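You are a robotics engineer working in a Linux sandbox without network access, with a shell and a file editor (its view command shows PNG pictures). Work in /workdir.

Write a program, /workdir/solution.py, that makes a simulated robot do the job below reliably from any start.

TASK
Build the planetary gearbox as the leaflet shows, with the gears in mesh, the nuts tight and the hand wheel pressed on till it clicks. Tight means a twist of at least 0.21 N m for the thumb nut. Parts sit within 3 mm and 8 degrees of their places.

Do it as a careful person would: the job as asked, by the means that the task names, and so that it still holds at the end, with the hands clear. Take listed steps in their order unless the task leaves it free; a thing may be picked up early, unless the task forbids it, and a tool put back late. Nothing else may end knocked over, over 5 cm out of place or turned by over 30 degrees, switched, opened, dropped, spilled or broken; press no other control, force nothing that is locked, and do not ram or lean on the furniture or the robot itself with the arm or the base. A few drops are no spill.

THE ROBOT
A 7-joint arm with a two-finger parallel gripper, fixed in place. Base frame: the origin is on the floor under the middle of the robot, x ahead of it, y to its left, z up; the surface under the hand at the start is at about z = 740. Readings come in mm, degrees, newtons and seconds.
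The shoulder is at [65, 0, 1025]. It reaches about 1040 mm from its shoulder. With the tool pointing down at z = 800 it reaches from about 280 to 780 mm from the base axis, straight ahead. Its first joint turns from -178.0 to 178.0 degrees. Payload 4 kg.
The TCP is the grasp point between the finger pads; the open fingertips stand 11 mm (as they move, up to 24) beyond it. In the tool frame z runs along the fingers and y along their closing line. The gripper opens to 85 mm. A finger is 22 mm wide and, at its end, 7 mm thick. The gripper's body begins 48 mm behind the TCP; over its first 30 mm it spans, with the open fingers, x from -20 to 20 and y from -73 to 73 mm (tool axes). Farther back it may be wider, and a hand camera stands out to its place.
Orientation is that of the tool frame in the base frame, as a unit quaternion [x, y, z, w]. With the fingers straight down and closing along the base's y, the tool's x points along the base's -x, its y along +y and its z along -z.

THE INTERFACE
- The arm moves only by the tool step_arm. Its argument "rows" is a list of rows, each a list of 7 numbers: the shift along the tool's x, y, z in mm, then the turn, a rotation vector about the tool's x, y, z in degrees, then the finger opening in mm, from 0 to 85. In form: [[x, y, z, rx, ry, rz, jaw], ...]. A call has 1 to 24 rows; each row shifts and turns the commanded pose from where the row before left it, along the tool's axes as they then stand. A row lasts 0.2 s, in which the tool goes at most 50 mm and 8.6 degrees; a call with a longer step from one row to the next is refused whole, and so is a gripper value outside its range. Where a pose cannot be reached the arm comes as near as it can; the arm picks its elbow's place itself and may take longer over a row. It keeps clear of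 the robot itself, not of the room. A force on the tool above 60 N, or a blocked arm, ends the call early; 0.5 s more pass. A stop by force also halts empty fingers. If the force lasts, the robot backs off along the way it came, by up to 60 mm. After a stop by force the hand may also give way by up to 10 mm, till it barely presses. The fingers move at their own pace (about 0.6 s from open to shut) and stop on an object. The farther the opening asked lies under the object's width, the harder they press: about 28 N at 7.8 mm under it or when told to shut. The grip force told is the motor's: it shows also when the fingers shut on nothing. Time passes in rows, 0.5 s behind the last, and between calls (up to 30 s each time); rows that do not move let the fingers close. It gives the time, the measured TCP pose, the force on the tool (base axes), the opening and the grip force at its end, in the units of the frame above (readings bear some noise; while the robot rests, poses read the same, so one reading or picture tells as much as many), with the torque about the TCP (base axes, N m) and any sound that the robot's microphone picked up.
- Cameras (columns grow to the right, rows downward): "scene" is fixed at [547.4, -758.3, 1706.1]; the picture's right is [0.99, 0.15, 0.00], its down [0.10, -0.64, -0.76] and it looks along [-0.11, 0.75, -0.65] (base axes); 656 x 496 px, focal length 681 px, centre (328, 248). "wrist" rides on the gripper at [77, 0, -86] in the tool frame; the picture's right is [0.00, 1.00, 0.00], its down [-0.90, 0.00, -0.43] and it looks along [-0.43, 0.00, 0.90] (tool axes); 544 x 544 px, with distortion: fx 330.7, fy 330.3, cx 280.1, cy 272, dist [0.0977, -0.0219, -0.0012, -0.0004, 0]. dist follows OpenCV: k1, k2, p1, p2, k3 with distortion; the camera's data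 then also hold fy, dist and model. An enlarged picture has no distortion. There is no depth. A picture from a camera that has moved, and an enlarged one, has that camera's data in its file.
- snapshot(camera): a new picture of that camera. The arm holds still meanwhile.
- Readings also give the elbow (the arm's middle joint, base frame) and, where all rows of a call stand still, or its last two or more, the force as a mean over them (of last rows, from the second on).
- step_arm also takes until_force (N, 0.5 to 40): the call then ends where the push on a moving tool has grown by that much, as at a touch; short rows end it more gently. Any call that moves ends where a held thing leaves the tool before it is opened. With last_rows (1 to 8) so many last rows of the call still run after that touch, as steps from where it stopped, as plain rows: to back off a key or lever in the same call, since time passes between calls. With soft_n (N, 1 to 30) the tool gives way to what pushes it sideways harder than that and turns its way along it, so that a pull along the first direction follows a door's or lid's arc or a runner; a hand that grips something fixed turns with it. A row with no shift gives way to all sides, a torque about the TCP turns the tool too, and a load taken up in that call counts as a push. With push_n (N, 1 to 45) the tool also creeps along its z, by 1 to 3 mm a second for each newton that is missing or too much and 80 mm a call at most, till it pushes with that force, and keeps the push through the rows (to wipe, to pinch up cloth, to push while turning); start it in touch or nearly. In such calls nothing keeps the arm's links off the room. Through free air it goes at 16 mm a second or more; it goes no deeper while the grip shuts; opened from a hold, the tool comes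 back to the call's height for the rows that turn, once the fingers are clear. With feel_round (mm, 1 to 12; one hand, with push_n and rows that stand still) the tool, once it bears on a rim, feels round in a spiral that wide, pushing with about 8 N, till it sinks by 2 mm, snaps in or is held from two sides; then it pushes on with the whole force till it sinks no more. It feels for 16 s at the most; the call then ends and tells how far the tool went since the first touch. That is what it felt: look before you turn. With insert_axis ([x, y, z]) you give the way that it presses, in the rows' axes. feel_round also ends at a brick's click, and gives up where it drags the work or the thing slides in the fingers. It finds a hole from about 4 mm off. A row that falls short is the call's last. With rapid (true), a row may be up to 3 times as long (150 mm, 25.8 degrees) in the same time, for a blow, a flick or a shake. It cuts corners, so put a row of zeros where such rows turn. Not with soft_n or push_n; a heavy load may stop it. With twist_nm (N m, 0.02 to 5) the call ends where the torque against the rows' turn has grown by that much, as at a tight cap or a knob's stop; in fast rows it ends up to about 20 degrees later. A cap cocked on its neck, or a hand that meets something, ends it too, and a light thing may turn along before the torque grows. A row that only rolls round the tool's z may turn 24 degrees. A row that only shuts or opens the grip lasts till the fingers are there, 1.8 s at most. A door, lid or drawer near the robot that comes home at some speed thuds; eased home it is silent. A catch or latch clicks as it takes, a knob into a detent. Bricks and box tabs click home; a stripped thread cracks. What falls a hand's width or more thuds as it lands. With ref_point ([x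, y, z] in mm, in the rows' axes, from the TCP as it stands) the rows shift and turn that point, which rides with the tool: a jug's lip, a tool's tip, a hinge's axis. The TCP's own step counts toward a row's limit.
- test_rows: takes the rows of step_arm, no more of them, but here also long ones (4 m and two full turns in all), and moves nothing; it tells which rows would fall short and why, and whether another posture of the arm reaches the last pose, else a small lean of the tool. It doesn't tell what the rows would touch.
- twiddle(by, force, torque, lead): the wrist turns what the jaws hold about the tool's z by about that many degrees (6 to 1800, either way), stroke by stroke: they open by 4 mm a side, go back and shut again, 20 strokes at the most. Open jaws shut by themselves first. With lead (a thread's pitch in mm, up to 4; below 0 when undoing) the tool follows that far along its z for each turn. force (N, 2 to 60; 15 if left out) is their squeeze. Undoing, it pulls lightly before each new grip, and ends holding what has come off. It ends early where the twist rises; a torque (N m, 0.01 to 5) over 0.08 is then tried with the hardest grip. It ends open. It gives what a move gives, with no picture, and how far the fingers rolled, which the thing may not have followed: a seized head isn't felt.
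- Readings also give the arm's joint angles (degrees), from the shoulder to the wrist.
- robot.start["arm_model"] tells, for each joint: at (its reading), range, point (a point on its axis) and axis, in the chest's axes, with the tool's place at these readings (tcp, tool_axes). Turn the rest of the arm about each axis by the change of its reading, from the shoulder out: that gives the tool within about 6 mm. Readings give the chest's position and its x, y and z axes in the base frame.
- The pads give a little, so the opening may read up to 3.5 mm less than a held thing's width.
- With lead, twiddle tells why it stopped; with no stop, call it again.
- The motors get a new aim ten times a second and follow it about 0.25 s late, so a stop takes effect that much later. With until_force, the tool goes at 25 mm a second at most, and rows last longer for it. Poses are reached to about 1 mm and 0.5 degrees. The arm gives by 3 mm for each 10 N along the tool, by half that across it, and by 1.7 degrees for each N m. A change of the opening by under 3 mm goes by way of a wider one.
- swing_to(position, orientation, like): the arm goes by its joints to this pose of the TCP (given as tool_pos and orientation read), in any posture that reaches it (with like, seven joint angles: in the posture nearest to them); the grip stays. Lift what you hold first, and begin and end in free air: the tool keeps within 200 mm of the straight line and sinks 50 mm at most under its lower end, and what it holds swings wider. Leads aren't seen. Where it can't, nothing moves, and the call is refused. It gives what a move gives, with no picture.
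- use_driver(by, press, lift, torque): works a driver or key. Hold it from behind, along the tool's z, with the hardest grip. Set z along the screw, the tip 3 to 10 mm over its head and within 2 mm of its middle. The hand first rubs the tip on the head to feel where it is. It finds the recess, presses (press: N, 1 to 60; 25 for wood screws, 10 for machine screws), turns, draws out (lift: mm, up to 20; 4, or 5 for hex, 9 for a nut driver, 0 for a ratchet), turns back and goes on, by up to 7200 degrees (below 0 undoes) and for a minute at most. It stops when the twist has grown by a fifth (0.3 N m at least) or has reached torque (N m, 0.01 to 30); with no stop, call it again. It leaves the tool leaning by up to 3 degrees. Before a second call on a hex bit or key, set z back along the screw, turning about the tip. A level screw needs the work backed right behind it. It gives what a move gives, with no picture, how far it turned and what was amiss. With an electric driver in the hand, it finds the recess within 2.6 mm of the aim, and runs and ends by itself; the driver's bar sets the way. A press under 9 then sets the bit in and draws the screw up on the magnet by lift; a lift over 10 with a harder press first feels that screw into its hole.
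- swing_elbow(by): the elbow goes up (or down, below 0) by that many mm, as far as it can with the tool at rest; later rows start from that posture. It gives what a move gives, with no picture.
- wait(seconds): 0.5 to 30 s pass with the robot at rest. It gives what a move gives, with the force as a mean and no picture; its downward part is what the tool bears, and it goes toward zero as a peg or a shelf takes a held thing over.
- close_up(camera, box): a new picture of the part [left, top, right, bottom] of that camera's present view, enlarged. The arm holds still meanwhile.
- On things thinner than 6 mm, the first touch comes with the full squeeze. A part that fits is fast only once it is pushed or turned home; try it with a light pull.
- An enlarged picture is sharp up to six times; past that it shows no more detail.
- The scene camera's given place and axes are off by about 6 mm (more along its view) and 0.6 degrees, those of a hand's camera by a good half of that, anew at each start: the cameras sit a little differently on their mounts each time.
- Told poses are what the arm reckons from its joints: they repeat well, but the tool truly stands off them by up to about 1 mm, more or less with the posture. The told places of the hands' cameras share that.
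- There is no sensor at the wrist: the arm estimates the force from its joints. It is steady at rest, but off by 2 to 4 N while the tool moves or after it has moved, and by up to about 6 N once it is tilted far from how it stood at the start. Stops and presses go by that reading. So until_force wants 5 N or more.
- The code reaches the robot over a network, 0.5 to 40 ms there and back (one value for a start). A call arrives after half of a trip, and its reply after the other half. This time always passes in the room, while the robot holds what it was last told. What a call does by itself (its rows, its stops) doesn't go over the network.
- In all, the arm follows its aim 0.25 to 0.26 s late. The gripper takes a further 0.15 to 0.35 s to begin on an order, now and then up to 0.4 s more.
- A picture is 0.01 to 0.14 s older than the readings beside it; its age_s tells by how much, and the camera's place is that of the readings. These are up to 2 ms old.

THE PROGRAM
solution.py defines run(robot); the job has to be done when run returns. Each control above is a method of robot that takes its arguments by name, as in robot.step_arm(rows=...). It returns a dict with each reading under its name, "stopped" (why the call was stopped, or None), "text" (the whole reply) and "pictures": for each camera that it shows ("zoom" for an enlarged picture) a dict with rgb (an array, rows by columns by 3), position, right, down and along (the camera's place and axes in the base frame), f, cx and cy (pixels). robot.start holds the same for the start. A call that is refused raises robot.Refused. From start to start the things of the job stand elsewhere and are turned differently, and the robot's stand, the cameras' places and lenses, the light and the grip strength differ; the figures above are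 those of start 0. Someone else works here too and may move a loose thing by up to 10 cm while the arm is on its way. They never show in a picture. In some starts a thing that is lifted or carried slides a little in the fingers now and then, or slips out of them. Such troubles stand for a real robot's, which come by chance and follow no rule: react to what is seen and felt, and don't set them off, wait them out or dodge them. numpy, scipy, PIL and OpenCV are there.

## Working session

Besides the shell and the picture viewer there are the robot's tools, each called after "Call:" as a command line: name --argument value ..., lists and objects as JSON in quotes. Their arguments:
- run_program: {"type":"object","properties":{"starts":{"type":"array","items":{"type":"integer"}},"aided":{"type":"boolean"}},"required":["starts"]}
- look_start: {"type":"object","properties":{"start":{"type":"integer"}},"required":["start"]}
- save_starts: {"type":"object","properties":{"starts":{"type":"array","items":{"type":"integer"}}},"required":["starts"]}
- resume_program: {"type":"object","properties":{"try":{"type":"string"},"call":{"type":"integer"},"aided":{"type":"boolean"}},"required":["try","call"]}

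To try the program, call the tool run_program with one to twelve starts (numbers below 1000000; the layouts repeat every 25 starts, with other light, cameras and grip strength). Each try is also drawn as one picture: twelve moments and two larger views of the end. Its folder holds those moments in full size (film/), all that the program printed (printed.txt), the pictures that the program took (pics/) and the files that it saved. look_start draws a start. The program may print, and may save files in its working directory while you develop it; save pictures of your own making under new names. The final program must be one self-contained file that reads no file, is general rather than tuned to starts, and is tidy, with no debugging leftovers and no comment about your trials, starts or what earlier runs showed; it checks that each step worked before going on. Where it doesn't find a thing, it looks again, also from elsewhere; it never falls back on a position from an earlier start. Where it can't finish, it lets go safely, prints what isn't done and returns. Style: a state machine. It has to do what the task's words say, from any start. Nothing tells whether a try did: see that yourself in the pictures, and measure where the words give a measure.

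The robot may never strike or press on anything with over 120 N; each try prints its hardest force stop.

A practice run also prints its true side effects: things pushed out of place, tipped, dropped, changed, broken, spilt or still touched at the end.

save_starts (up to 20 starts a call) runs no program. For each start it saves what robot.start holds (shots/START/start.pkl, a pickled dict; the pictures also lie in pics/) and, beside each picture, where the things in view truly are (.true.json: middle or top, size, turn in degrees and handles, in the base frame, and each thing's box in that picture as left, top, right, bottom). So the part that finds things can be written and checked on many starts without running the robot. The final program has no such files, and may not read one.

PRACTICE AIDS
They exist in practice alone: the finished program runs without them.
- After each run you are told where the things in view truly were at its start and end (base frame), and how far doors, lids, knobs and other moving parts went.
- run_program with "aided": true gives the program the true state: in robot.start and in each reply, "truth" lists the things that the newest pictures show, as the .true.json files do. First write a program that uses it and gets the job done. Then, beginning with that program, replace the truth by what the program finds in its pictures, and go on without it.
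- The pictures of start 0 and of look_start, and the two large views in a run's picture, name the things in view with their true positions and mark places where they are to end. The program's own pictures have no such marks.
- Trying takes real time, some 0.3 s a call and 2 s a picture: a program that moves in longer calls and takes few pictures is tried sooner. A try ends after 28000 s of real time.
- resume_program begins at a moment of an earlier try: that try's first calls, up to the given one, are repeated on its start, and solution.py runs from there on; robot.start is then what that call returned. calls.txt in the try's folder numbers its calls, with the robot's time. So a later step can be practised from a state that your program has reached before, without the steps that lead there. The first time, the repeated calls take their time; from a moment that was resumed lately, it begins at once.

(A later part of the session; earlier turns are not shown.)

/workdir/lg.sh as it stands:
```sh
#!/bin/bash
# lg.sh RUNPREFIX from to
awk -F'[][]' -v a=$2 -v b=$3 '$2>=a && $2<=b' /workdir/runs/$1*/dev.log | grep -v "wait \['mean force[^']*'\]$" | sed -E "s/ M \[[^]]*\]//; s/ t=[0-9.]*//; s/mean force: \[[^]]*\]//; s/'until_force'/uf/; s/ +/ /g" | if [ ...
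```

```bash
cd /workdir && ./lg.sh 026_start152 556 570 | grep -E "held|PRINT|mv" | cut -c1-150; echo; ./lg.sh 026_start160 178 245 | grep -E "held|PRINT|FALLEN|fit|TOUCH" | cut -c1-180; echo; ./lg.sh 026_start159 88 175 | grep -E "PRINT|FALLEN" | cut -c1-230
```

```text
[557] mv1 [536.6, 31.4, 783.0] F [-3.1, -0.7, -0.7] w 44.0 0.0 
[558] mv4 {uf: 8} [536.3, 31.4, 767.2] F [-3.3, -1.4, -0.6] w 44.0 0.0 
[559] mv2 [536.3, 30.9, 766.5] F [-1.2, -0.8, -1.6] w 26.9 34.5 
[560] mv2 [536.7, 31.2, 779.3] F [-1.7, 1.0, -2.8] w 26.9 34.8 
[561] mv24 [429.4, 383.2, 825.8] F [-1.1, 0.1, -2.3] w 26.4 33.0 
[562] mv6 [382.5, 435.0, 865.5] F [-1.0, -0.4, -2.7] w 26.9 33.0 
[564] held thumb nut q=0.25 [ 3.25 -3.69 -13.03] [ 2.08 19.56 -9.07]
[564] PRINT thumb nut: not recognised in the fingers
[565] mv17 [453.3, 340.4, 806.6] F [-2.6, -0.5, -1.4] w 26.9 33.1 
[567] held thumb nut q=0.15 [ 6.99 -0.36 -19.79] [-3.39 26.63 0.77]
[568] mv24 {uf: 6} [453.1, 340.4, 770.6] F [-2.5, -0.1, -0.2] w 26.9 33.4 
[569] mv7 {uf: 6} [453.0, 340.5, 764.7] F [-0.7, -1.1, -1.4] w 26.9 33.1 stopped in row 7: TOUCH
[570] mv2 [453.0, 340.5, 764.7] F [-2.1, -1.1, -2.0] w 36.7 0.0 

[179] fit measure ring gear q=0.59 [455.8 601.8 740. ] yaw 68.64 tilt 0.00 d [-0.13 0.01 0. 0. 0. -0.14]
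[186] held ring gear q=0.51 [2.08 0.4 1.61] [ 0.58 1.3 -0.43]
[186] PRINT ring gear: not recognised in the fingers
[189] held ring gear q=0.91 [1.9 0.43 1.7 ] [0.54 1.28 1.87]
[191] mv9 {uf: 6} [359.2, 614.8, 767.9] F [0.5, 0.6, 1.8] w 14.4 26.8 stopped in row 9: TOUCH
[198] fit measure ring gear q=0.81 [395.83 568.21 740. ] yaw 29.87 tilt 0.00 d [0.04 0.04 0. 0. 0. 0.03]
[201] fit measure ring gear q=0.01 [396.99 571.03 740. ] yaw 23.93 tilt 0.00 d [-0.03 0.03 0. 0. 0. 0.06]
[201] PRINT ring gear: not under the hand
[214] FALLEN [208, 211, 214] [460.0, 630.0, 750.0] q=0.93 [457.34 624.11 749.04] 0 43s [([448.0, 630.0, 748.0], 0)]
[218] fit measure ring gear q=0.94 [457.42 624.51 741.04] yaw 151.29 tilt 0.20 d [-0.04 -0.03 -0. -0. -0. 0.03]
[223] mv19 [526.8, 443.4, 865.5] F [-0.3, 0.4, 0.6] w 5.2 0.2 stopped in row 14: the held thing left the tool; the commanded pose is now the measured one
[223] PRINT ring gear: slipped from the fingers
[232] fit measure ring gear q=0.30 [484.91 571.48 740. ] yaw 49.23 tilt 0.00 d [-0.05 -0. 0. 0. 0. -0.37]
[232] PRINT ring gear: not seen standing there
[241] FALLEN [235, 238, 241] [485.0, 571.0, 750.0] q=0.91 [485.04 570.7 754. ] 5 41s [([475.0, 573.0, 753.0], 5)]
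[244] fit measure ring gear q=0.94 [485.09 570.71 746.03] yaw -70.90 tilt 4.63 d [-0.09 0.09 0. 0.01 0. 0.09]

[91] PRINT dropped at [36. -0. 68.]
[91] PRINT planet bush: test drop
[105] FALLEN [99, 102, 105] [445.0, 442.0, 770.0] q=0.11 [386.37 452.26 832.94] 75 71s [([503.0, 100.0, 755.0], 0), ([504.0, 647.0, 747.0], 90), ([368.0, 246.0, 755.0], 0)]
[115] FALLEN [109, 112, 115] [490.0, 417.0, 770.0] q=0.18 [499.22 354.93 823.15] 78 37s [([503.0, 100.0, 755.0], 0), ([504.0, 647.0, 747.0], 90), ([368.0, 246.0, 755.0], 0)]
[125] FALLEN [119, 122, 125] [419.0, 488.0, 770.0] q=0.17 [396.16 438.83 782.81] 67 31s [([503.0, 100.0, 755.0], 0), ([504.0, 647.0, 747.0], 90), ([368.0, 246.0, 755.0], 0)]
[135] FALLEN [129, 132, 135] [419.0, 346.0, 770.0] q=0.19 [354.13 374.37 786.88] 78 31s [([503.0, 100.0, 755.0], 0), ([504.0, 647.0, 747.0], 90), ([368.0, 246.0, 755.0], 0)]
[145] FALLEN [139, 142, 145] [348.0, 417.0, 770.0] q=0.32 [314.24 395.66 753.4 ] 90 44s [([503.0, 100.0, 755.0], 0), ([504.0, 647.0, 747.0], 90), ([368.0, 246.0, 755.0], 0)]
[145] PRINT planet bush: not in sight
```

```bash
cd /workdir && wc -l src/*.py && cat build.sh
```

```text
   89 src/10_geom.py
  153 src/20_shape.py
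  218 src/25_parts.py
  110 src/30_view.py
   86 src/40_fit.py
  191 src/50_find.py
  117 src/55_hunt.py
  210 src/60_arm.py
  281 src/70_bench.py
  495 src/80_job.py
 1950 total
#!/bin/bash
# build.sh final | build.sh [resume.z] [extra.py...]
cd /workdir
if [ "$1" = final ]; then cat src/*.py > solution.py; exit; fi
cat src/*.py dev/hooks.py > solution.py
for a in "$@"; do
 case $a in *.z) python3 -c "print('RESUME=%r'%open('$a','rb').read())" >> solution.py;; *) cat $a >> solution.py;; esac
done
python3 -m py_compile solution.py
```

```bash
cd /workdir && cat src/70_bench.py
```

```text
# ---------------------------------------------------------------- the work place


class Step:
    """One part to fit: its seat in the plate's frame, and how far above that it meets its pin or stud."""

    def __init__(self, part, radius, angle, z, entry):
        self.part, self.depth = part, entry - z
        self.seat = pose(yaw=angle) @ pose(radius, 0, z)
        self.fastened = self.done = False


def leaflet_steps():
    return [Step(CARRIER, 0, 0, CARRIER_SEAT, 34),
            *(Step(BUSH, PIN_CIRCLE, angle, GEAR_SEAT, 50) for angle in PINS),
            Step(RING, 0, 60, GEAR_SEAT, STUD_TOP),
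            *(Step(PLANET, PIN_CIRCLE, angle, GEAR_SEAT, 51) for angle in PINS),
            Step(SUN, 0, 15, GEAR_SEAT, 37),
            *(Step(SPACER, STUD_CIRCLE, angle, 37.5, STUD_TOP) for angle in STUDS),
            Step(BRIDGE, 0, 60, 57.5, STUD_TOP),
            *(Step(NUT, STUD_CIRCLE, angle, 66.5, STUD_TOP) for angle in STUDS),
            Step(WHEEL, 0, 0, 77.8, 88)]


class Bench:
    """What is known of the table and the things on it."""

    def __init__(self, plan, tint, plate):
        self.plan, self.tint, self.plate = plan, tint, plate
        self.loose, self.fitted = [], []
        self.boards, self.board_points = [], np.zeros((0, 3))
        foot = plan.leaflet(plate)
        if foot is not None:
            *board, self.board_points = leaflet_board(*foot)
            self.boards = [tuple(board)]

    def built(self, but=None):
        """(shape, pose) of the plate and the parts already on it."""
        return [(PLATE, self.plate)] + [thing.body() for thing in self.fitted if thing is not but]

    def obstacles(self, but=None):
        deck = np.array(list(itertools.product(range(-96, 97, 12), range(-96, 97, 12), [PLATE_TOP - 2])))
        things = [thing.points() for thing in self.loose + self.fitted if thing is not but]
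        return np.concatenate([self.board_points, apply(self.plate, np.r_[PLATE.skin, deck]), *things])

    def off_plate(self, spot):
        """How far a spot lies outside the plate's edge."""
        return float(np.abs(apply(inv(self.plate), spot)[:2]).max()) - 100

    def in_the_open(self, spot):
        """Whether a spot is on the table and not under the leaflet."""
        return self.plan.inside(spot) > 8 and not len(near(self.board_points, spot, 14))

    def credible(self, thing):
        """Whether a fallen thing's fit is to be believed. Grey tells little, and least on the grey plate."""
        needed = 0.33 if thing.part.paint != "grey" else 0.48 if self.off_plate(thing.middle()) > 0 else 0.55
        return thing.quality > needed and self.plan.inside(thing.middle()) > 0

    def nooks(self, paint, spot):
        """Leads that cover the plate, where a dropped part is easily overlooked; the nearest to a spot first."""
        quarters = apply(self.plate, around([[50, 50, PLATE_TOP]], 4))
        return [(paint, at) for at in sorted(quarters, key=lambda at: np.linalg.norm(at - spot))]

    def masks(self, view):
        """A picture's colour masks, with the grey one cleared of the floor and of thin fringes."""
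        masks = paints(view, self.tint)
        masks["grey"] = grown(grown(masks["grey"] & self.plan.top_in(view), -1), 1)
        return masks

    def accounted_for(self, view, paint):
        """Mask of where known things may show a paint in a picture; any of them has some grey about it."""
        alike = [thing.body() for thing in self.loose + self.fitted if paint in (thing.part.paint, "grey")]
        return covered(view, self.boards + alike + [(PLATE, self.plate)] * (paint == "grey"), 4)

    def traces(self, view, paint):
        """Per pixel, how much it looks like a thing of this paint that is not yet known (0 to 1)."""
        mask = self.masks(view)[paint] & ~covered(view, self.boards, 0)
        return (mask * np.where(self.accounted_for(view, paint), 0.5, 1)).astype(np.float32)

    def strangers(self, view):
        """(paint, spot) of the patches on the table that no known thing accounts for."""
        masks, found = self.masks(view), []
        for paint in sorted({part.paint for part in PARTS}):
            area = (200 if paint == "grey" else 70, 12000)
            spots = blobs(view, masks[paint] & ~self.accounted_for(view, paint), area)
            found += [(paint, spot) for spot, _ in spots if self.in_the_open(spot)]
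        return found

    def update(self, view):
        """Brings the list of loose things in line with a picture; returns those that it shows."""
        masks = self.masks(view)
        seen = spot_things(view, masks, self.built() + self.boards)
        seen = [thing for thing in seen if self.in_the_open(thing.middle())]

        def gone(old):
            if any(old.part is new.part and apart(old.T, new.T) < 15 + old.part.shape.radius for new in seen):
                return True
            points = old.points()
            if not view.unblocked(points, self.boards).all() or unit(view.T[:3, 3] - old.middle())[2] < 0.6:
                return False
            column, row = np.round(view.project(points)).astype(int).T
            return masks[old.part.paint][row, column].mean() < 0.08

        self.loose = [old for old in self.loose if not gone(old)] + seen
        return seen


# ---------------------------------------------------------------- planning


class Grip:
    """A way to hold a part, and the tilt at which the hand can then put it on the table."""

    def __init__(self, part, pinch, tool, opening, tilt):
        self.tool, self.width, self.opening, self.tilt = tool, pinch.width, opening, tilt
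        self.fits = pinch in part.pinches and np.allclose(tool, pinch.tool(0))
        tipped = twist([0, 0, 0, *unit(np.cross([0, 0, 1], tool[:3, 2])) * tilt]) @ pose(*-part.shape.middle)
        self.rest = raised(tipped, -apply(tipped, part.shape.skin)[:, 2].min())


class Pilot:
    """Chooses poses and ways for the hand that it can reach and that keep it clear of things."""

    CRUISE, CARRY = TABLE + 103.0, TABLE + 40.0

    def __init__(self, arm, eye, bench):
        self.arm, self.eye, self.bench = arm, eye, bench
        self.random, self.variety = np.random.default_rng(0), 0.0

    def whim(self):
        """A random cost, so that a choice that has failed is not made over and over."""
        return self.random.uniform(0, self.variety)

    def above(self, T):
        """The pose raised until the hand passes over everything but the leaflet."""
        return raised(T, max(0.0, self.CRUISE - Hand(0).lowest(T)))

    def afloat(self, T, load, points):
        """The pose at the least height at which hand and load are well clear of the points."""
        hand, middle = Hand(self.arm.width), apply(T, load.middle())
        needed = near(points, middle, load.part.shape.size + 22)[:, 2].max(initial=0) + 18
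        T = raised(T, max(needed, self.CARRY) - min(hand.lowest(T), apply(T, load.points())[:, 2].min()))
        while hand.clearance(T, points) < 10:
            T = raised(T, 8)
        return T

    def crossing(self, goal, stride, load=None):
        """Poses that lead from high over the tool to high over the goal, bent round the leaflet where need be."""
        arm, hand, board = self.arm, Hand(85), self.bench.board_points
        start, end = arm.coordinates(self.above(arm.aim)), arm.coordinates(self.above(goal))
        wound = arm.reply["joint angles"][6]
        start[3] = wound + wrap(start[3] - wound)
        shares = np.linspace(0, 1, math.ceil(max(np.abs(end - start) / [stride, stride / 10, 40, 7, 7, 7]) + 1.01))
        bends = np.minimum(1, 4 * np.minimum(shares, 1 - shares))

        def room(T):
            brushes = load is not None and len(near(board, apply(T, load.middle()), load.part.shape.size + 15))
            return 0.0 if brushes else hand.clearance(T, board)

        ways = []
        for inward, upward in ((0, 0), (60, 0), (120, 0), (200, 0), (120, 120), (120, 240)):
            line = start + np.outer(shares, end - start) + np.outer(bends, [-inward, 0, upward, 0, 0, 0])
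            way = [arm.stance(*point) for point in line]
            ways.append((min(map(room, way[1:-1]), default=40.0), way))
            if ways[-1][0] > 15:
                break
        return max(ways, key=lambda way: way[0])[1]

    def travel(self, goal, jaw=85):
        """Takes the empty hand up, across and down to the goal."""
        way = self.crossing(goal, 40)
        if jaw > self.arm.jaw + 3 and way[0][2, 3] > self.arm.aim[2, 3] + 5:
            self.arm.glide(way[0], step=45)
        self.arm.glide(*way, goal, jaw=jaw, step=45)

    def carry(self, goal, load):
        """Brings the load over the goal, at an easy pace and no higher than need be."""
        points = self.bench.obstacles()
        way = [self.afloat(T, load, points) for T in self.crossing(goal, 20, load)]
        heights = [max(T[2, 3] for T in way[max(0, k - 1):k + 2]) for k in range(len(way))]
        self.arm.glide(*(raised(T, z - T[2, 3]) for T, z in zip(way, heights)), way[-1], step=26)

    def lookout(self, spot, distance, side=None):
        """A pose from which the camera has the spot in free view: from above, or aslant from a side (degrees)."""
        radius, azimuth = self.arm.bearing(spot)
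        sighted = apply(self.eye.told, distance * unit(np.array([0, -0.25 * (side is None), 1])))
        options = []
        for roll, lean in itertools.product((0, -45, 45, -90, 90, -130, 130), range(-10, 60, 5)):
            T = self.arm.stance(radius, azimuth, 0, roll, lean)
            T = self.above(placed(T, spot - T[:3, :3] @ sighted))
            cost = abs(lean) + (abs(roll) / 10 if side is None else abs(roll - side) / 2) + self.whim()
            cost += 3 * max(0, 30 - Hand(85).clearance(T, self.bench.board_points)) + 200 * self.arm.strain(T)
            options.append((cost, T))
        return min(options, key=lambda option: option[0])[1]

    def holds_on(self, thing):
        """(cost, end, pinch, lean, tilt) of the ways to come at a thing; those that need no regrip are cheapest."""
        part, holds = thing.part, []
        ends = [thing.T, thing.T @ part.shape.flip] if part.reversible and not thing.standing() else [thing.T]
        for end, pinch in itertools.product(ends, (*part.pinches, *part.makeshifts)):
            frame, whim = end @ pinch.T, self.whim() + 120 * (pinch not in part.pinches)
            for lean in range(-176, 177, 4):
                back = np.array([-math.sin(math.radians(lean)), 0, math.cos(math.radians(lean))])
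                slant, askew = np.degrees(np.arccos(np.clip([frame[2, :3] @ back, pinch.T[2, :3] @ back], -1, 1)))
                for tilt in (0, 12, 24, 90, 180):
                    if max(slant, abs(askew - tilt)) < 57 and (tilt == 0 or askew > 36):
                        cost = slant / 2 + 1.5 * max(slant, abs(askew - tilt)) + 25 * (askew > 1) + 3 * tilt
                        holds.append((cost + 120 * abs(frame[2, 1]) * (askew > 1) + whim, end, pinch, lean, tilt))
        return sorted(holds, key=lambda hold: hold[0])

    def grip(self, thing):
        """The best grip on a loose thing, or None. A reversible thing is labelled anew if that suits better."""
        arm, part = self.arm, thing.part
        points, own = near(self.bench.obstacles(but=thing), thing.middle(), 300), thing.points()
        floor = TABLE + PLATE_TOP * (self.bench.off_plate(thing.middle()) < 0)
        least, best = math.inf, None
        for cost, end, pinch, lean, tilt in self.holds_on(thing):
            if cost > least:
                break
            depths, rises = ((9, 6, 3, 0, -3), (0, 4, -3, 8, -6)) if lean else ((9,), (0, 4, 8))
            for depth, rise, spare in itertools.product(depths, rises, (16, 8, 5)):
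                tool = pinch.tool(lean, depth, rise)
                T, hand, shut = end @ tool, Hand(pinch.width + spare), Hand(pinch.width + 2)
                roll, _, cant = arm.coordinates(T)[3:]
                total = cost + abs(roll) / 15 + abs(cant) / 4 + 2 * abs(rise) + (9 - depth) / 2 + 250 / spare ** 2
                if total > least or min(hand.lowest(T), shut.lowest(T)) < floor + 0.7 or pinch.hold(tool) < 6:
                    continue
                if arm.strain(T) or arm.strain(self.above(T)):
                    break
                grip = Grip(part, pinch, tool, pinch.width + spare, tilt)
                if shut.lowest(grip.rest @ tool) < 0.3 or shut.clearance(T, own) == 0 and part is not RING:
                    continue
                room = hand.descent(T, points)
                total += 2 * max(0, 12 - room) + 30 * max(0, 3 - room)
                if total < least and room > 0.5 and hand.descent(T, own) > 1:
                    least, best, thing.T = total, grip, end
        return best

    def fitting_room(self, T, load):
        """How much room the hand has at a tool pose on the plate; 0 if it is out of reach."""
        if self.arm.strain(T) or self.arm.strain(raised(T, 80)):
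            return 0.0
        return Hand(self.arm.held + 9).descent(T, near(self.bench.obstacles(), apply(T, load.middle()), 260))

    def fitting_pose(self, seat, load):
        """Which of the part's like poses on a seat suits the hand best, or None."""
        options = []
        for turn in range(0, 360, load.part.shape.period or 10):
            T = seat @ pose(yaw=turn) @ inv(load.T)
            room, aside = self.fitting_room(T, load), apart(T @ pose(70), self.bench.plate)
            if room > 0.5:
                cost = 10 * max(0, 6 - room) + aside / 10 + (self.arm.coordinates(T)[3] / 40) ** 2
                options.append((cost + self.whim(), turn))
        return seat @ pose(yaw=min(options)[1]) if options else None

    def free_place(self, load, rest):
        """A pose for the load on a free bit of table within easy reach, or None. `rest` is how it is to lie there."""
        bench, arm = self.bench, self.arm
        points, hand, here = bench.obstacles(), Hand(arm.held + 16), apply(arm.aim, load.middle())
        spots = []
        for radius, azimuth in itertools.product(range(400, 661, 20), arm.bearing(here)[1] + np.arange(-80, 81, 2.5)):
            spot = np.r_[arm.shoulder[:2] + polar(radius, azimuth), TABLE]
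            room = min(np.linalg.norm((points[::3] - spot)[:, :2], axis=1).min(), bench.plan.inside(spot) - 25,
                       *(apart(pose(*spot), thing.T) - thing.part.shape.radius for thing in bench.loose),
                       bench.off_plate(spot)) - load.part.shape.radius
            if room > 15:
                spots.append((np.linalg.norm(spot - here) + 10 * max(0, 50 - room) + 10 * self.whim(), spot))
        for _, spot in sorted(spots, key=lambda option: option[0])[:150]:
            turns = []
            for turn in range(0, 360, 10):
                place = pose(*spot, turn) @ rest
                T = place @ inv(load.T)
                if not arm.strain(T) and not arm.strain(self.above(T)) and hand.descent(T, points) > 8:
                    outward = place[:2, 2] @ unit(spot[:2] - arm.shoulder[:2])
                    swing = np.abs(arm.coordinates(T) - arm.coordinates(arm.aim))[3:].sum()
                    turns.append((swing + abs(arm.coordinates(T)[3]) + 400 * max(0, outward), turn))
            if turns:
                return pose(*spot, min(turns)[1]) @ rest
        return None
```

```bash
cd /workdir && cat src/80_job.py
```

```text
# ---------------------------------------------------------------- the job


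class Job:
    """The state machine. Each state is a method that returns the next one, or None at the end.

    The plain round for a part is choose, locate, grasp, carry, aim, insert, release, check, accept.
    A nut has screw and tighten in place of release, and the hand wheel has press."""

    def __init__(self, robot):
        self.robot = robot
        self.arm = Arm(robot)
        self.eye = Eye(robot, self.arm)
        scene = View(robot.start["pictures"]["scene"])
        self.middle = scene.ground(scene.centre, TABLE)[0]
        self.steps = leaflet_steps()
        self.step = self.steps[0]
        self.bench = self.pilot = None
        self.thing = self.grip = self.load = self.target = self.last_seen = None
        self.overviews, self.inspected, self.leads, self.trims, self.doubts = [], [], [], [], []
        self.surveys = self.setbacks = self.jams = 0

    def run(self):
        state = self.survey
        while state is not None:
            state = self.advance(state)
        self.finish()

    def advance(self, state):
        try:
            return state()
        except Slipped as trouble:
            self.last_seen = apply(self.arm.T, self.load.middle())
            return self.setback(trouble, self.open_hand)
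        except (Blocked, self.robot.Refused, ValueError, cv2.error) as trouble:
            return self.setback(trouble, self.back_off)

    def setback(self, why, then):
        """Counts a hitch in the present step and goes on, or gives up after too many."""
        print(f"{self.step.part.name}: {why}")
        self.setbacks += 1
        if self.pilot is not None:
            self.pilot.variety = 6.0 * max(0, self.setbacks - 3)
        return then if self.setbacks < 16 else None

    # ------------------------------------------------------------ looking for parts

    def home(self):
        """Puts the arm high over the table with the elbow up and the wrist unwound."""
        arm = self.arm
        radius, azimuth, z, *turn = arm.coordinates(arm.aim)
        heights = (max(z, TABLE + 160), TABLE + 390)
        drawn_in = [arm.stance(min(radius, 520), azimuth, height, *turn) for height in heights]
        arm.move(raised(arm.aim, max(0, TABLE + 130 - z)), *drawn_in, step=45)
        azimuth = arm.bearing(self.middle)[1]
        T = arm.stance(440, azimuth, TABLE + 390)
        arm.control("swing_to", position=T[:3, 3].tolist(), like=[azimuth, 15, 0, 75, 0, 90, 0],
                    orientation=Rotation.from_matrix(T[:3, :3]).as_quat().tolist())

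    def untangle(self):
        _, _, swivel, _, forearm, wrist, _ = self.arm.reply["joint angles"]
        if abs(swivel) > 85 or abs(forearm) > 100 or wrist < 0:
            self.home()

    def survey(self):
        """Looks over the whole table, from other places each time."""
        arm, views = self.arm, []
        self.home()
        azimuth = arm.bearing(self.middle)[1] + (0, 11, -11)[self.surveys % 3]
        inner = (560, 500, 620)[self.surveys % 3]
        self.surveys += 1
        for radius, lean, offsets in ((inner, 8, (-45, -15, 15, 45)), (740, 27, (48, 24, 0, -24, -48))):
            for offset in offsets:
                arm.move(arm.stance(radius, azimuth + offset, TABLE + 340, lean=lean), jaw=85, step=45)
                views.append(self.eye.look())
        arm.move(arm.stance(520, azimuth - 40, TABLE + 300), step=45)
        self.overviews, self.inspected = views, []
        return self.calibrate if self.bench is None else self.take_stock

    def calibrate(self):
        """Measures the plate and how the camera sits on the hand, from pictures all round the plate."""
        tint = table_tint(self.overviews)
        plan = Plan(self.overviews, tint, self.middle)
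        if plan.plate() is None:
            return self.setback("base plate not found", self.survey)
        bench, views = Bench(plan, tint, plan.plate()), []
        pilot = Pilot(self.arm, self.eye, bench)
        radius, azimuth = self.arm.bearing(bench.plate[:3, 3])
        for roll, back, height in ((-110, 15, 150), (-55, 70, 175), (0, 15, 135), (55, 70, 175), (110, 15, 150)):
            pilot.travel(self.arm.stance(radius, azimuth, TABLE + height, roll) @ pose(-back))
            views.append(self.eye.close_up(apply(bench.plate, PLATE.skin)))
        turns = [bench.plate @ pose(z=z, yaw=quarter + yaw)
                 for z in (-6, 0, 6) for quarter in range(0, 360, 90) for yaw in range(-3, 4)]
        rough, _ = search(views[2], PLATE, turns, 15, 1.2)
        mount, bench.plate, quality = hand_eye(views, PLATE, placed(rough, bench.plate[:3, 3]))
        if quality < 0.65:
            return self.setback("base plate not recognised", self.survey)
        self.eye.mount, self.bench, self.pilot = mount, bench, pilot
        return self.take_stock

    def take_stock(self):
        self.bench.loose = []
        for view in self.overviews:
            view.T = view.told @ self.eye.mount
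            self.bench.update(view)
        return self.inspect

    def inspect(self):
        """Takes a nearer look at whatever the survey could not make out."""
        strangers = [stranger for view in self.overviews for stranger in self.bench.strangers(view)]
        spots = [spot for _, spot in strangers if all(np.linalg.norm(spot - done) > 50 for done in self.inspected)]
        if not spots or len(self.inspected) > 8:
            self.leads = strangers
            return self.choose
        self.inspected.append(spots[0])
        self.pilot.travel(self.pilot.lookout(spots[0], 300))
        self.bench.update(self.eye.look())
        return self.inspect

    def open_steps(self):
        """The steps that are left for the present kind of part."""
        return [step for step in self.steps if step.part is self.step.part and not step.done]

    def stock(self):
        """The loose things for those steps; of a surplus, the least certain are left out."""
        things = [thing for thing in self.bench.loose if thing.part is self.step.part]
        return sorted(things, key=lambda thing: -thing.quality)[:len(self.open_steps())]

    def take_up(self, step):
        self.step, self.target = step, self.bench.plate @ step.seat

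    def choose(self):
        """Takes up the next kind of part, and pairs parts with seats so that the ways are short."""
        if all(step.done for step in self.steps):
            return None
        if self.step.done or self.target is None:
            self.take_up(next(step for step in self.steps if not step.done))
        steps, things = self.open_steps(), self.stock()
        if not things:
            self.leads += self.bench.nooks(self.step.part.paint, self.target[:3, 3])
            return self.seek
        ways = np.array([[apart(thing.T, self.bench.plate @ step.seat) - 2000 * min(thing.quality, 0.4)
                          for thing in things] for step in steps])
        step, thing = min(zip(*linear_sum_assignment(ways)), key=lambda pair: ways[pair])
        self.take_up(steps[step])
        self.thing = things[thing]
        return self.locate

    def measure(self, thing, reach):
        """Fits a loose thing in a close-up and gives the fit's quality."""
        shape, middle = thing.part.shape, thing.middle()
        view, others = self.eye.close_up(thing.points()), self.bench.built()
        turns = np.arange(-6, 6.1, 1.5) if shape.period or not thing.standing() else [0]
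        T, _ = search(view, shape, [pose(*middle, yaw) @ pose(*-middle) @ thing.T for yaw in turns], reach, 0.4, others)
        thing.T, thing.quality = refine([view], shape, T, reaches=(0.8, 0.5, 0.3), others=others)
        return thing.quality

    def mislaid(self, thing, why):
        """Strikes a thing off the list, to look for it anew."""
        self.bench.loose = [other for other in self.bench.loose if other is not thing]
        self.last_seen = thing.middle()
        return self.setback(why, self.survey if self.setbacks == 7 else self.look_round)

    def locate(self):
        """Looks at the chosen part from nearby; it may have been moved since it was seen."""
        old = self.thing
        self.untangle()
        self.pilot.travel(self.pilot.lookout(old.middle(), 200 + old.part.shape.radius * 0.8))
        seen = [thing for thing in self.bench.update(self.eye.look()) if thing.part is old.part]
        self.thing = min(seen, key=lambda thing: apart(thing.T, old.T), default=old)
        if old in self.bench.loose:
            self.thing = old
        elif self.thing is old:
            return self.mislaid(old, "no longer where it was")
        if self.measure(self.thing, 4) < (0.68 if old.part is NUT else 0.5):
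            self.bench.loose.remove(self.thing)
            self.leads.insert(0, (old.part.paint, self.thing.middle()))
            return self.setback("not seen standing there", self.seek)
        return self.grasp

    def look_round(self):
        """Looks for a part round the place where it was last known to be."""
        bench, part, spot = self.bench, self.step.part, self.last_seen
        self.untangle()
        self.pilot.travel(self.pilot.lookout(np.r_[spot[:2], TABLE], 330))
        view, known = self.eye.look(), [thing.T for thing in bench.loose]
        for thing in bench.update(view):
            if thing.part is part and all(apart(thing.T, T) > 8 for T in known):
                self.thing = thing
                return self.locate
        self.leads = sorted(bench.strangers(view), key=lambda lead: np.linalg.norm(lead[1] - spot))
        self.leads.append((part.paint, spot))
        if bench.off_plate(spot) < 60:
            self.leads += bench.nooks(part.paint, spot)
        return self.seek

    def seek(self):
        """Searches at the next lead for the wanted part, in whatever pose it may have come to rest."""
        bench, part, views = self.bench, self.step.part, []
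        spot = next((spot for paint, spot in self.leads if paint == part.paint), None)
        if spot is None and len(self.stock()) == len(self.open_steps()):
            return self.choose
        if spot is None:
            self.setbacks += 3
            return self.setback("not in sight", self.survey)
        self.leads = [lead for lead in self.leads if lead[0] != part.paint or math.dist(lead[1][:2], spot[:2]) > 25]
        spot = np.r_[spot[:2], TABLE + (30 if bench.off_plate(spot) < 0 else 10)]
        for side in (-90, 0, 90):
            self.pilot.travel(self.pilot.lookout(spot, 230 + part.shape.size / 2, side))
            views.append(self.eye.close_up(spot + SIDES * (55 + part.shape.size)))
        if part in GEARING and bench.off_plate(spot) < -55:
            self.creep(views[1])
        others = bench.built() + [thing.body() for thing in bench.loose]
        thing = find_fallen(views, [bench.traces(view, part.paint) for view in views], part, spot, 65, others)
        if not bench.credible(thing):
            return self.seek
        self.thing = thing
        self.take_up(min(self.open_steps(), key=lambda step: apart(bench.plate @ step.seat, thing.T)))
        if self.seated(thing) and (self.step.fastened or part not in (NUT, WHEEL)):
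            return self.accept
        bench.loose.append(thing)
        return self.grasp

    # ------------------------------------------------------------ handling

    def grasp(self):
        arm, thing = self.arm, self.thing
        grip = self.grip = self.pilot.grip(thing)
        if grip is None:
            return self.mislaid(thing, "no room for the fingers")
        gap = thing.points()[:, 2].max() + 14 - Hand(grip.opening).lowest(thing.T @ grip.tool)
        self.pilot.travel(raised(thing.T @ grip.tool, gap), grip.opening)
        if self.measure(thing, 3) < (0.42 if thing.standing() else 0.28):
            return self.mislaid(thing, "not under the hand")
        goal = thing.T @ grip.tool
        arm.glide(raised(goal, gap - 8))
        if arm.move(goal, step=5, until_force=8) and arm.T[2, 3] > goal[2, 3] + 2:
            return self.mislaid(thing, "the fingers met something")
        if not arm.pinch(grip.width):
            arm.set_jaw(grip.opening)
            return self.mislaid(thing, "not between the fingers")
        self.bench.loose.remove(thing)
        self.load, self.trims = Thing(thing.part, inv(grip.tool)), []
        if self.threaded(thing) and grip.fits:
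            self.match_turn(self.target)
            return self.insert
        arm.move(raised(arm.aim, 12), step=6)
        return self.carry if grip.fits else self.set_down

    def look_at_load(self):
        """Measures how the load sits in the fingers; says whether it could."""
        view = self.eye.close_up(apply(self.arm.T, self.load.points()), margin=24)
        load = find_held(view, paints(view, self.bench.tint)[self.load.part.paint], self.load)
        if load.quality > 0.55:
            self.load = load
        return load.quality > 0.55

    def let_go(self):
        self.arm.set_jaw(self.grip.width + 9)
        self.arm.move(raised(self.arm.aim, 30), step=10)

    def set_down(self):
        """Puts the load on the table, as nearly upright as the grip allows, to take it anew."""
        arm = self.arm
        place = self.pilot.free_place(self.load, self.grip.rest)
        if place is None:
            return self.setback("no free place on the table", None)
        self.pilot.carry(place @ inv(self.load.T), self.load)
        if self.look_at_load():
            arm.glide(raised(place, 36) @ inv(self.load.T), step=15)
        arm.feel(place[2, 3] - (arm.aim @ self.load.T)[2, 3] - 5, 7, step=2)
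        self.thing = Thing(self.load.part, place)
        self.let_go()
        self.setbacks += 1
        if self.grip.tilt > 45:
            self.leads.insert(0, (self.load.part.paint, self.thing.middle()))
            return self.seek
        self.thing.T = pose(*self.thing.middle()[:2], TABLE, yaw_of(place))
        self.bench.loose.append(self.thing)
        return self.locate

    def open_hand(self):
        """Opens the fingers after they have lost their load."""
        self.let_go()
        return self.look_round

    def back_off(self):
        """Frees the hand after a move that did not go as planned."""
        self.arm.move(raised(self.arm.aim, 40), step=10)
        if self.arm.held:
            return self.set_down
        self.home()
        return self.survey if self.bench is None else self.choose

    # ------------------------------------------------------------ fitting

    def carry(self):
        """Brings the load over its seat."""
        target = self.pilot.fitting_pose(self.target, self.load)
        if target is None:
            return self.setback("no room for the hand at its seat", self.set_down)
        self.target = target
        self.pilot.carry(target @ inv(self.load.T), self.load)
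        return self.aim

    def refit(self, view, thing, guesses, reach, sigma, others=()):
        """Measures a part on the plate anew; says whether it could."""
        shape, others = thing.part.shape, [*self.bench.built(but=thing), *others]
        T, _ = search(view, shape, guesses, reach, 0.4, others)
        T, quality = refine([view], shape, T, sigma, reaches=(0.8, 0.5, 0.3), others=others)
        if quality > 0.48:
            thing.T = T
        return quality > 0.48

    def creep(self, view, others=()):
        """How far the carrier, which is free to turn, has come round from where the leaflet has it."""
        carrier = self.bench.fitted[0]
        guesses = [carrier.T @ pose(yaw=yaw) for yaw in range(-60, 60)]
        self.refit(view, carrier, guesses, 0.4, (0.4, 0.4, 0, 0, 0, 3), others)
        return wrap(yaw_of(inv(self.bench.plate) @ carrier.T), 120)

    def geared(self, seat, turn):
        """Where a seat of the present part gets to when the carrier turns by so many degrees."""
        plate, (orbit, spin) = self.bench.plate, GEARING.get(self.step.part, (0, 0))
        return plate @ pose(yaw=orbit * turn) @ inv(plate) @ seat @ pose(yaw=spin * turn)

    def likely_seats(self):
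        """The poses that the present seat may have crept to since it was seen."""
        turns = np.arange(-20, 20.1, 0.5) if self.step.part in GEARING else [0]
        return [self.geared(self.target, turn) for turn in turns]

    def find_seat(self):
        """The present seat as the camera sees it from here, then its way back if the carrier has crept round."""
        bench, step = self.bench, self.step
        view = self.eye.close_up(apply(bench.plate, PLATE.skin))
        held = [(step.part.shape, view.tool @ self.load.T)]
        plate, quality = refine([view], PLATE, bench.plate, (1, 1, 0.7, 0, 0, 0.2), others=bench.built()[1:] + held)
        if quality > 0.5:
            for thing in bench.fitted:
                thing.T = plate @ inv(bench.plate) @ thing.T
            bench.plate = plate
        if step.part not in GEARING:
            return [bench.plate @ step.seat]
        carrier = bench.fitted[0]
        creep = self.creep(self.eye.close_up(carrier.points(), margin=30), held)
        play = pose(*(carrier.T - bench.plate)[:2, 3] * (step.part is not SUN))
        turns = np.linspace(creep, 0, 2 + int(abs(creep) / 5)) if abs(creep) > 1.4 else [creep]
        return [play @ self.geared(bench.plate @ step.seat, turn) for turn in turns]

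    def match_turn(self, seat):
        """Aims at that one of the seat's like poses which is nearest to how the load is turned."""
        turn, period = yaw_of(inv(seat) @ self.arm.aim @ self.load.T), self.step.part.shape.period
        self.target = seat @ pose(yaw=round(turn / period) * period if period else turn)

    def aim(self):
        """Sees load and seat from the same place, so that the arm's own errors drop out, and lines them up."""
        arm, depth = self.arm, self.step.depth
        if not self.look_at_load():
            return self.setback("not recognised in the fingers", self.set_down)
        if self.step.part is NUT and (np.hypot(*self.load.T[:2, 3]) > 1.8 or tilt_of(DOWN @ self.load.T) > 3):
            return self.setback("off the middle of the fingers", self.set_down)
        seat, *way_back = self.find_seat()
        self.match_turn(seat)
        self.trims = [T @ inv(seat) for T in way_back]
        goal = self.target @ inv(self.load.T)
        if self.pilot.fitting_room(goal, self.load) == 0:
            return self.setback("has shifted in the fingers", self.carry)
        arm.glide(raised(goal, max(self.height(), depth + 12)), raised(goal, depth + 10), step=15)
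        return self.insert

    def height(self):
        """How far the load stands above its seat."""
        return float((self.arm.T @ self.load.T)[2, 3] - self.target[2, 3])

    def insert(self):
        """Lowers the load onto its seat by feel."""
        arm, step = self.arm, self.step
        arm.move(raised(self.target, -2) @ inv(self.load.T), step=2.5, until_force=9, free=False)
        if step.part is NUT and self.height() < step.depth - 3.5:
            return self.screw
        if step.part is WHEEL and self.height() < step.depth + 2:
            return self.press
        for force in (12, 15):
            if 2 < self.height() < step.depth - 2:
                arm.feel(-self.height() - 2, force)
        if self.height() < 2:
            return self.release
        arm.move(raised(arm.aim, max(5, step.depth + 10 - self.height())), step=5, free=False)
        self.jams += 1
        return self.setback("stuck above its seat", self.carry if self.jams % 2 else self.set_down)

    def release(self):
        """Eases off the seated part, leads the carrier back with it if that has crept round, and lets go."""
        arm = self.arm
        arm.move(raised(arm.aim, 1.5), free=False)
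        if self.trims:
            arm.move(*(raised(trim @ arm.aim, 0.5) for trim in self.trims), step=1, until_force=8, free=False)
            carrier = self.bench.fitted[0]
            self.target, carrier.T = self.trims[-1] @ self.target, placed(self.bench.plate, carrier.T[:3, 3])
        self.let_go()
        return self.check

    def screw(self):
        """Runs the nut down its stud; one that went tight before without seating is first backed off."""
        if self.step.fastened:
            self.arm.screw(-540, 2.5 * TIGHT)
            self.step.fastened = False
        if any(self.arm.screw(900, 0.15) for _ in range(4)):
            return self.tighten
        self.let_go()
        return self.check

    def tighten(self):
        """Wrings the nut until it is amply tight, or for long enough that the pads only slide.

        A twist may have eased by the time it is read, so the highest two count."""
        twists, felt = [0.0], 0.0
        while felt < 1.4 * TIGHT and len(twists) < (22 if felt > 1.2 * TIGHT else 45):
            twists.append(self.arm.wring(self.grip.width))
            felt = sorted(twists)[-2]
        if felt < TIGHT / 2:
            return self.setback("still turns freely", self.screw)
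        if felt < TIGHT:
            self.doubts.append(f"a thumb nut took only {felt:.2f} N m")
        self.step.fastened = True
        self.let_go()
        return self.check

    def press(self):
        """Pushes the wheel with the shut fingertips, harder each time, until it clicks."""
        arm = self.arm
        top = self.target[2, 3] + self.height() + WHEEL.shape.height
        self.let_go()
        upright = arm.stance(*arm.coordinates(arm.aim)[:4])
        arm.glide(placed(upright, [*self.target[:2, 3], top + fingertip(8) + 8]), jaw=8)
        arm.set_jaw(8, free=True)
        for force in (10, 14, 20, 28, 38):
            arm.feel(-20, force, step=1.0)
            arm.rest()
            self.step.fastened = "snap" in arm.heard or "click" in arm.heard
            if self.step.fastened:
                break
        arm.move(raised(arm.aim, 30), step=10)
        return self.check

    def threaded(self, thing):
        """Whether a thing is on the pin or stud of the present seat, at whatever height."""
        offset = inv(min(self.likely_seats(), key=lambda seat: apart(seat, thing.T))) @ thing.T
        x, y, z = offset[:3, 3]
        astride = thing.part not in (RING, BRIDGE) or abs(wrap(yaw_of(offset), thing.part.shape.period)) < 2
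        return astride and math.hypot(x, y) < 2.6 and tilt_of(offset) < 7 and -2.6 < z < self.step.depth

    def seated(self, thing):
        return self.threaded(thing) and abs(thing.T[2, 3] - self.target[2, 3]) < 2.6

    def check(self):
        """Looks whether the part sits on its seat."""
        arm, part = self.arm, self.step.part
        self.thing = Thing(part, self.target)
        arm.move(self.pilot.above(arm.aim))
        arm.move(arm.aim @ pose(-20), jaw=85)
        view = self.eye.close_up(self.thing.points())
        if not self.refit(view, self.thing, self.likely_seats(), 2, (1, 1, 2, 0, 0, 3)) or not self.seated(self.thing):
            return self.mislaid(self.thing, "not seen on its seat")
        if part in (NUT, WHEEL) and not self.step.fastened:
            return self.mislaid(self.thing, "not fast")
        return self.accept

    def accept(self):
        self.bench.fitted.append(self.thing)
        self.step.done, self.arm.heard = True, ""
        self.setbacks = self.jams = self.pilot.variety = 0
        return self.choose

    def finish(self):
        """Puts down whatever is still held, takes the hand away and reports."""
        if self.arm.held:
            self.advance(self.set_down)
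        self.advance(self.withdraw)
        left = [step.part.name for step in self.steps if not step.done] + self.doubts
        print("not done: " + ", ".join(left) if left else "the gearbox is built")

    def withdraw(self):
        arm = self.arm
        if arm.held:
            arm.feel(TABLE - arm.aim[2, 3], 6)
            self.let_go()
        radius, azimuth, z, *turn = arm.coordinates(arm.aim)
        arm.move(raised(arm.aim, max(0, TABLE + 130 - z)), arm.stance(min(radius, 480), azimuth, TABLE + 260, *turn))


def run(robot):
    Job(robot).run()
```

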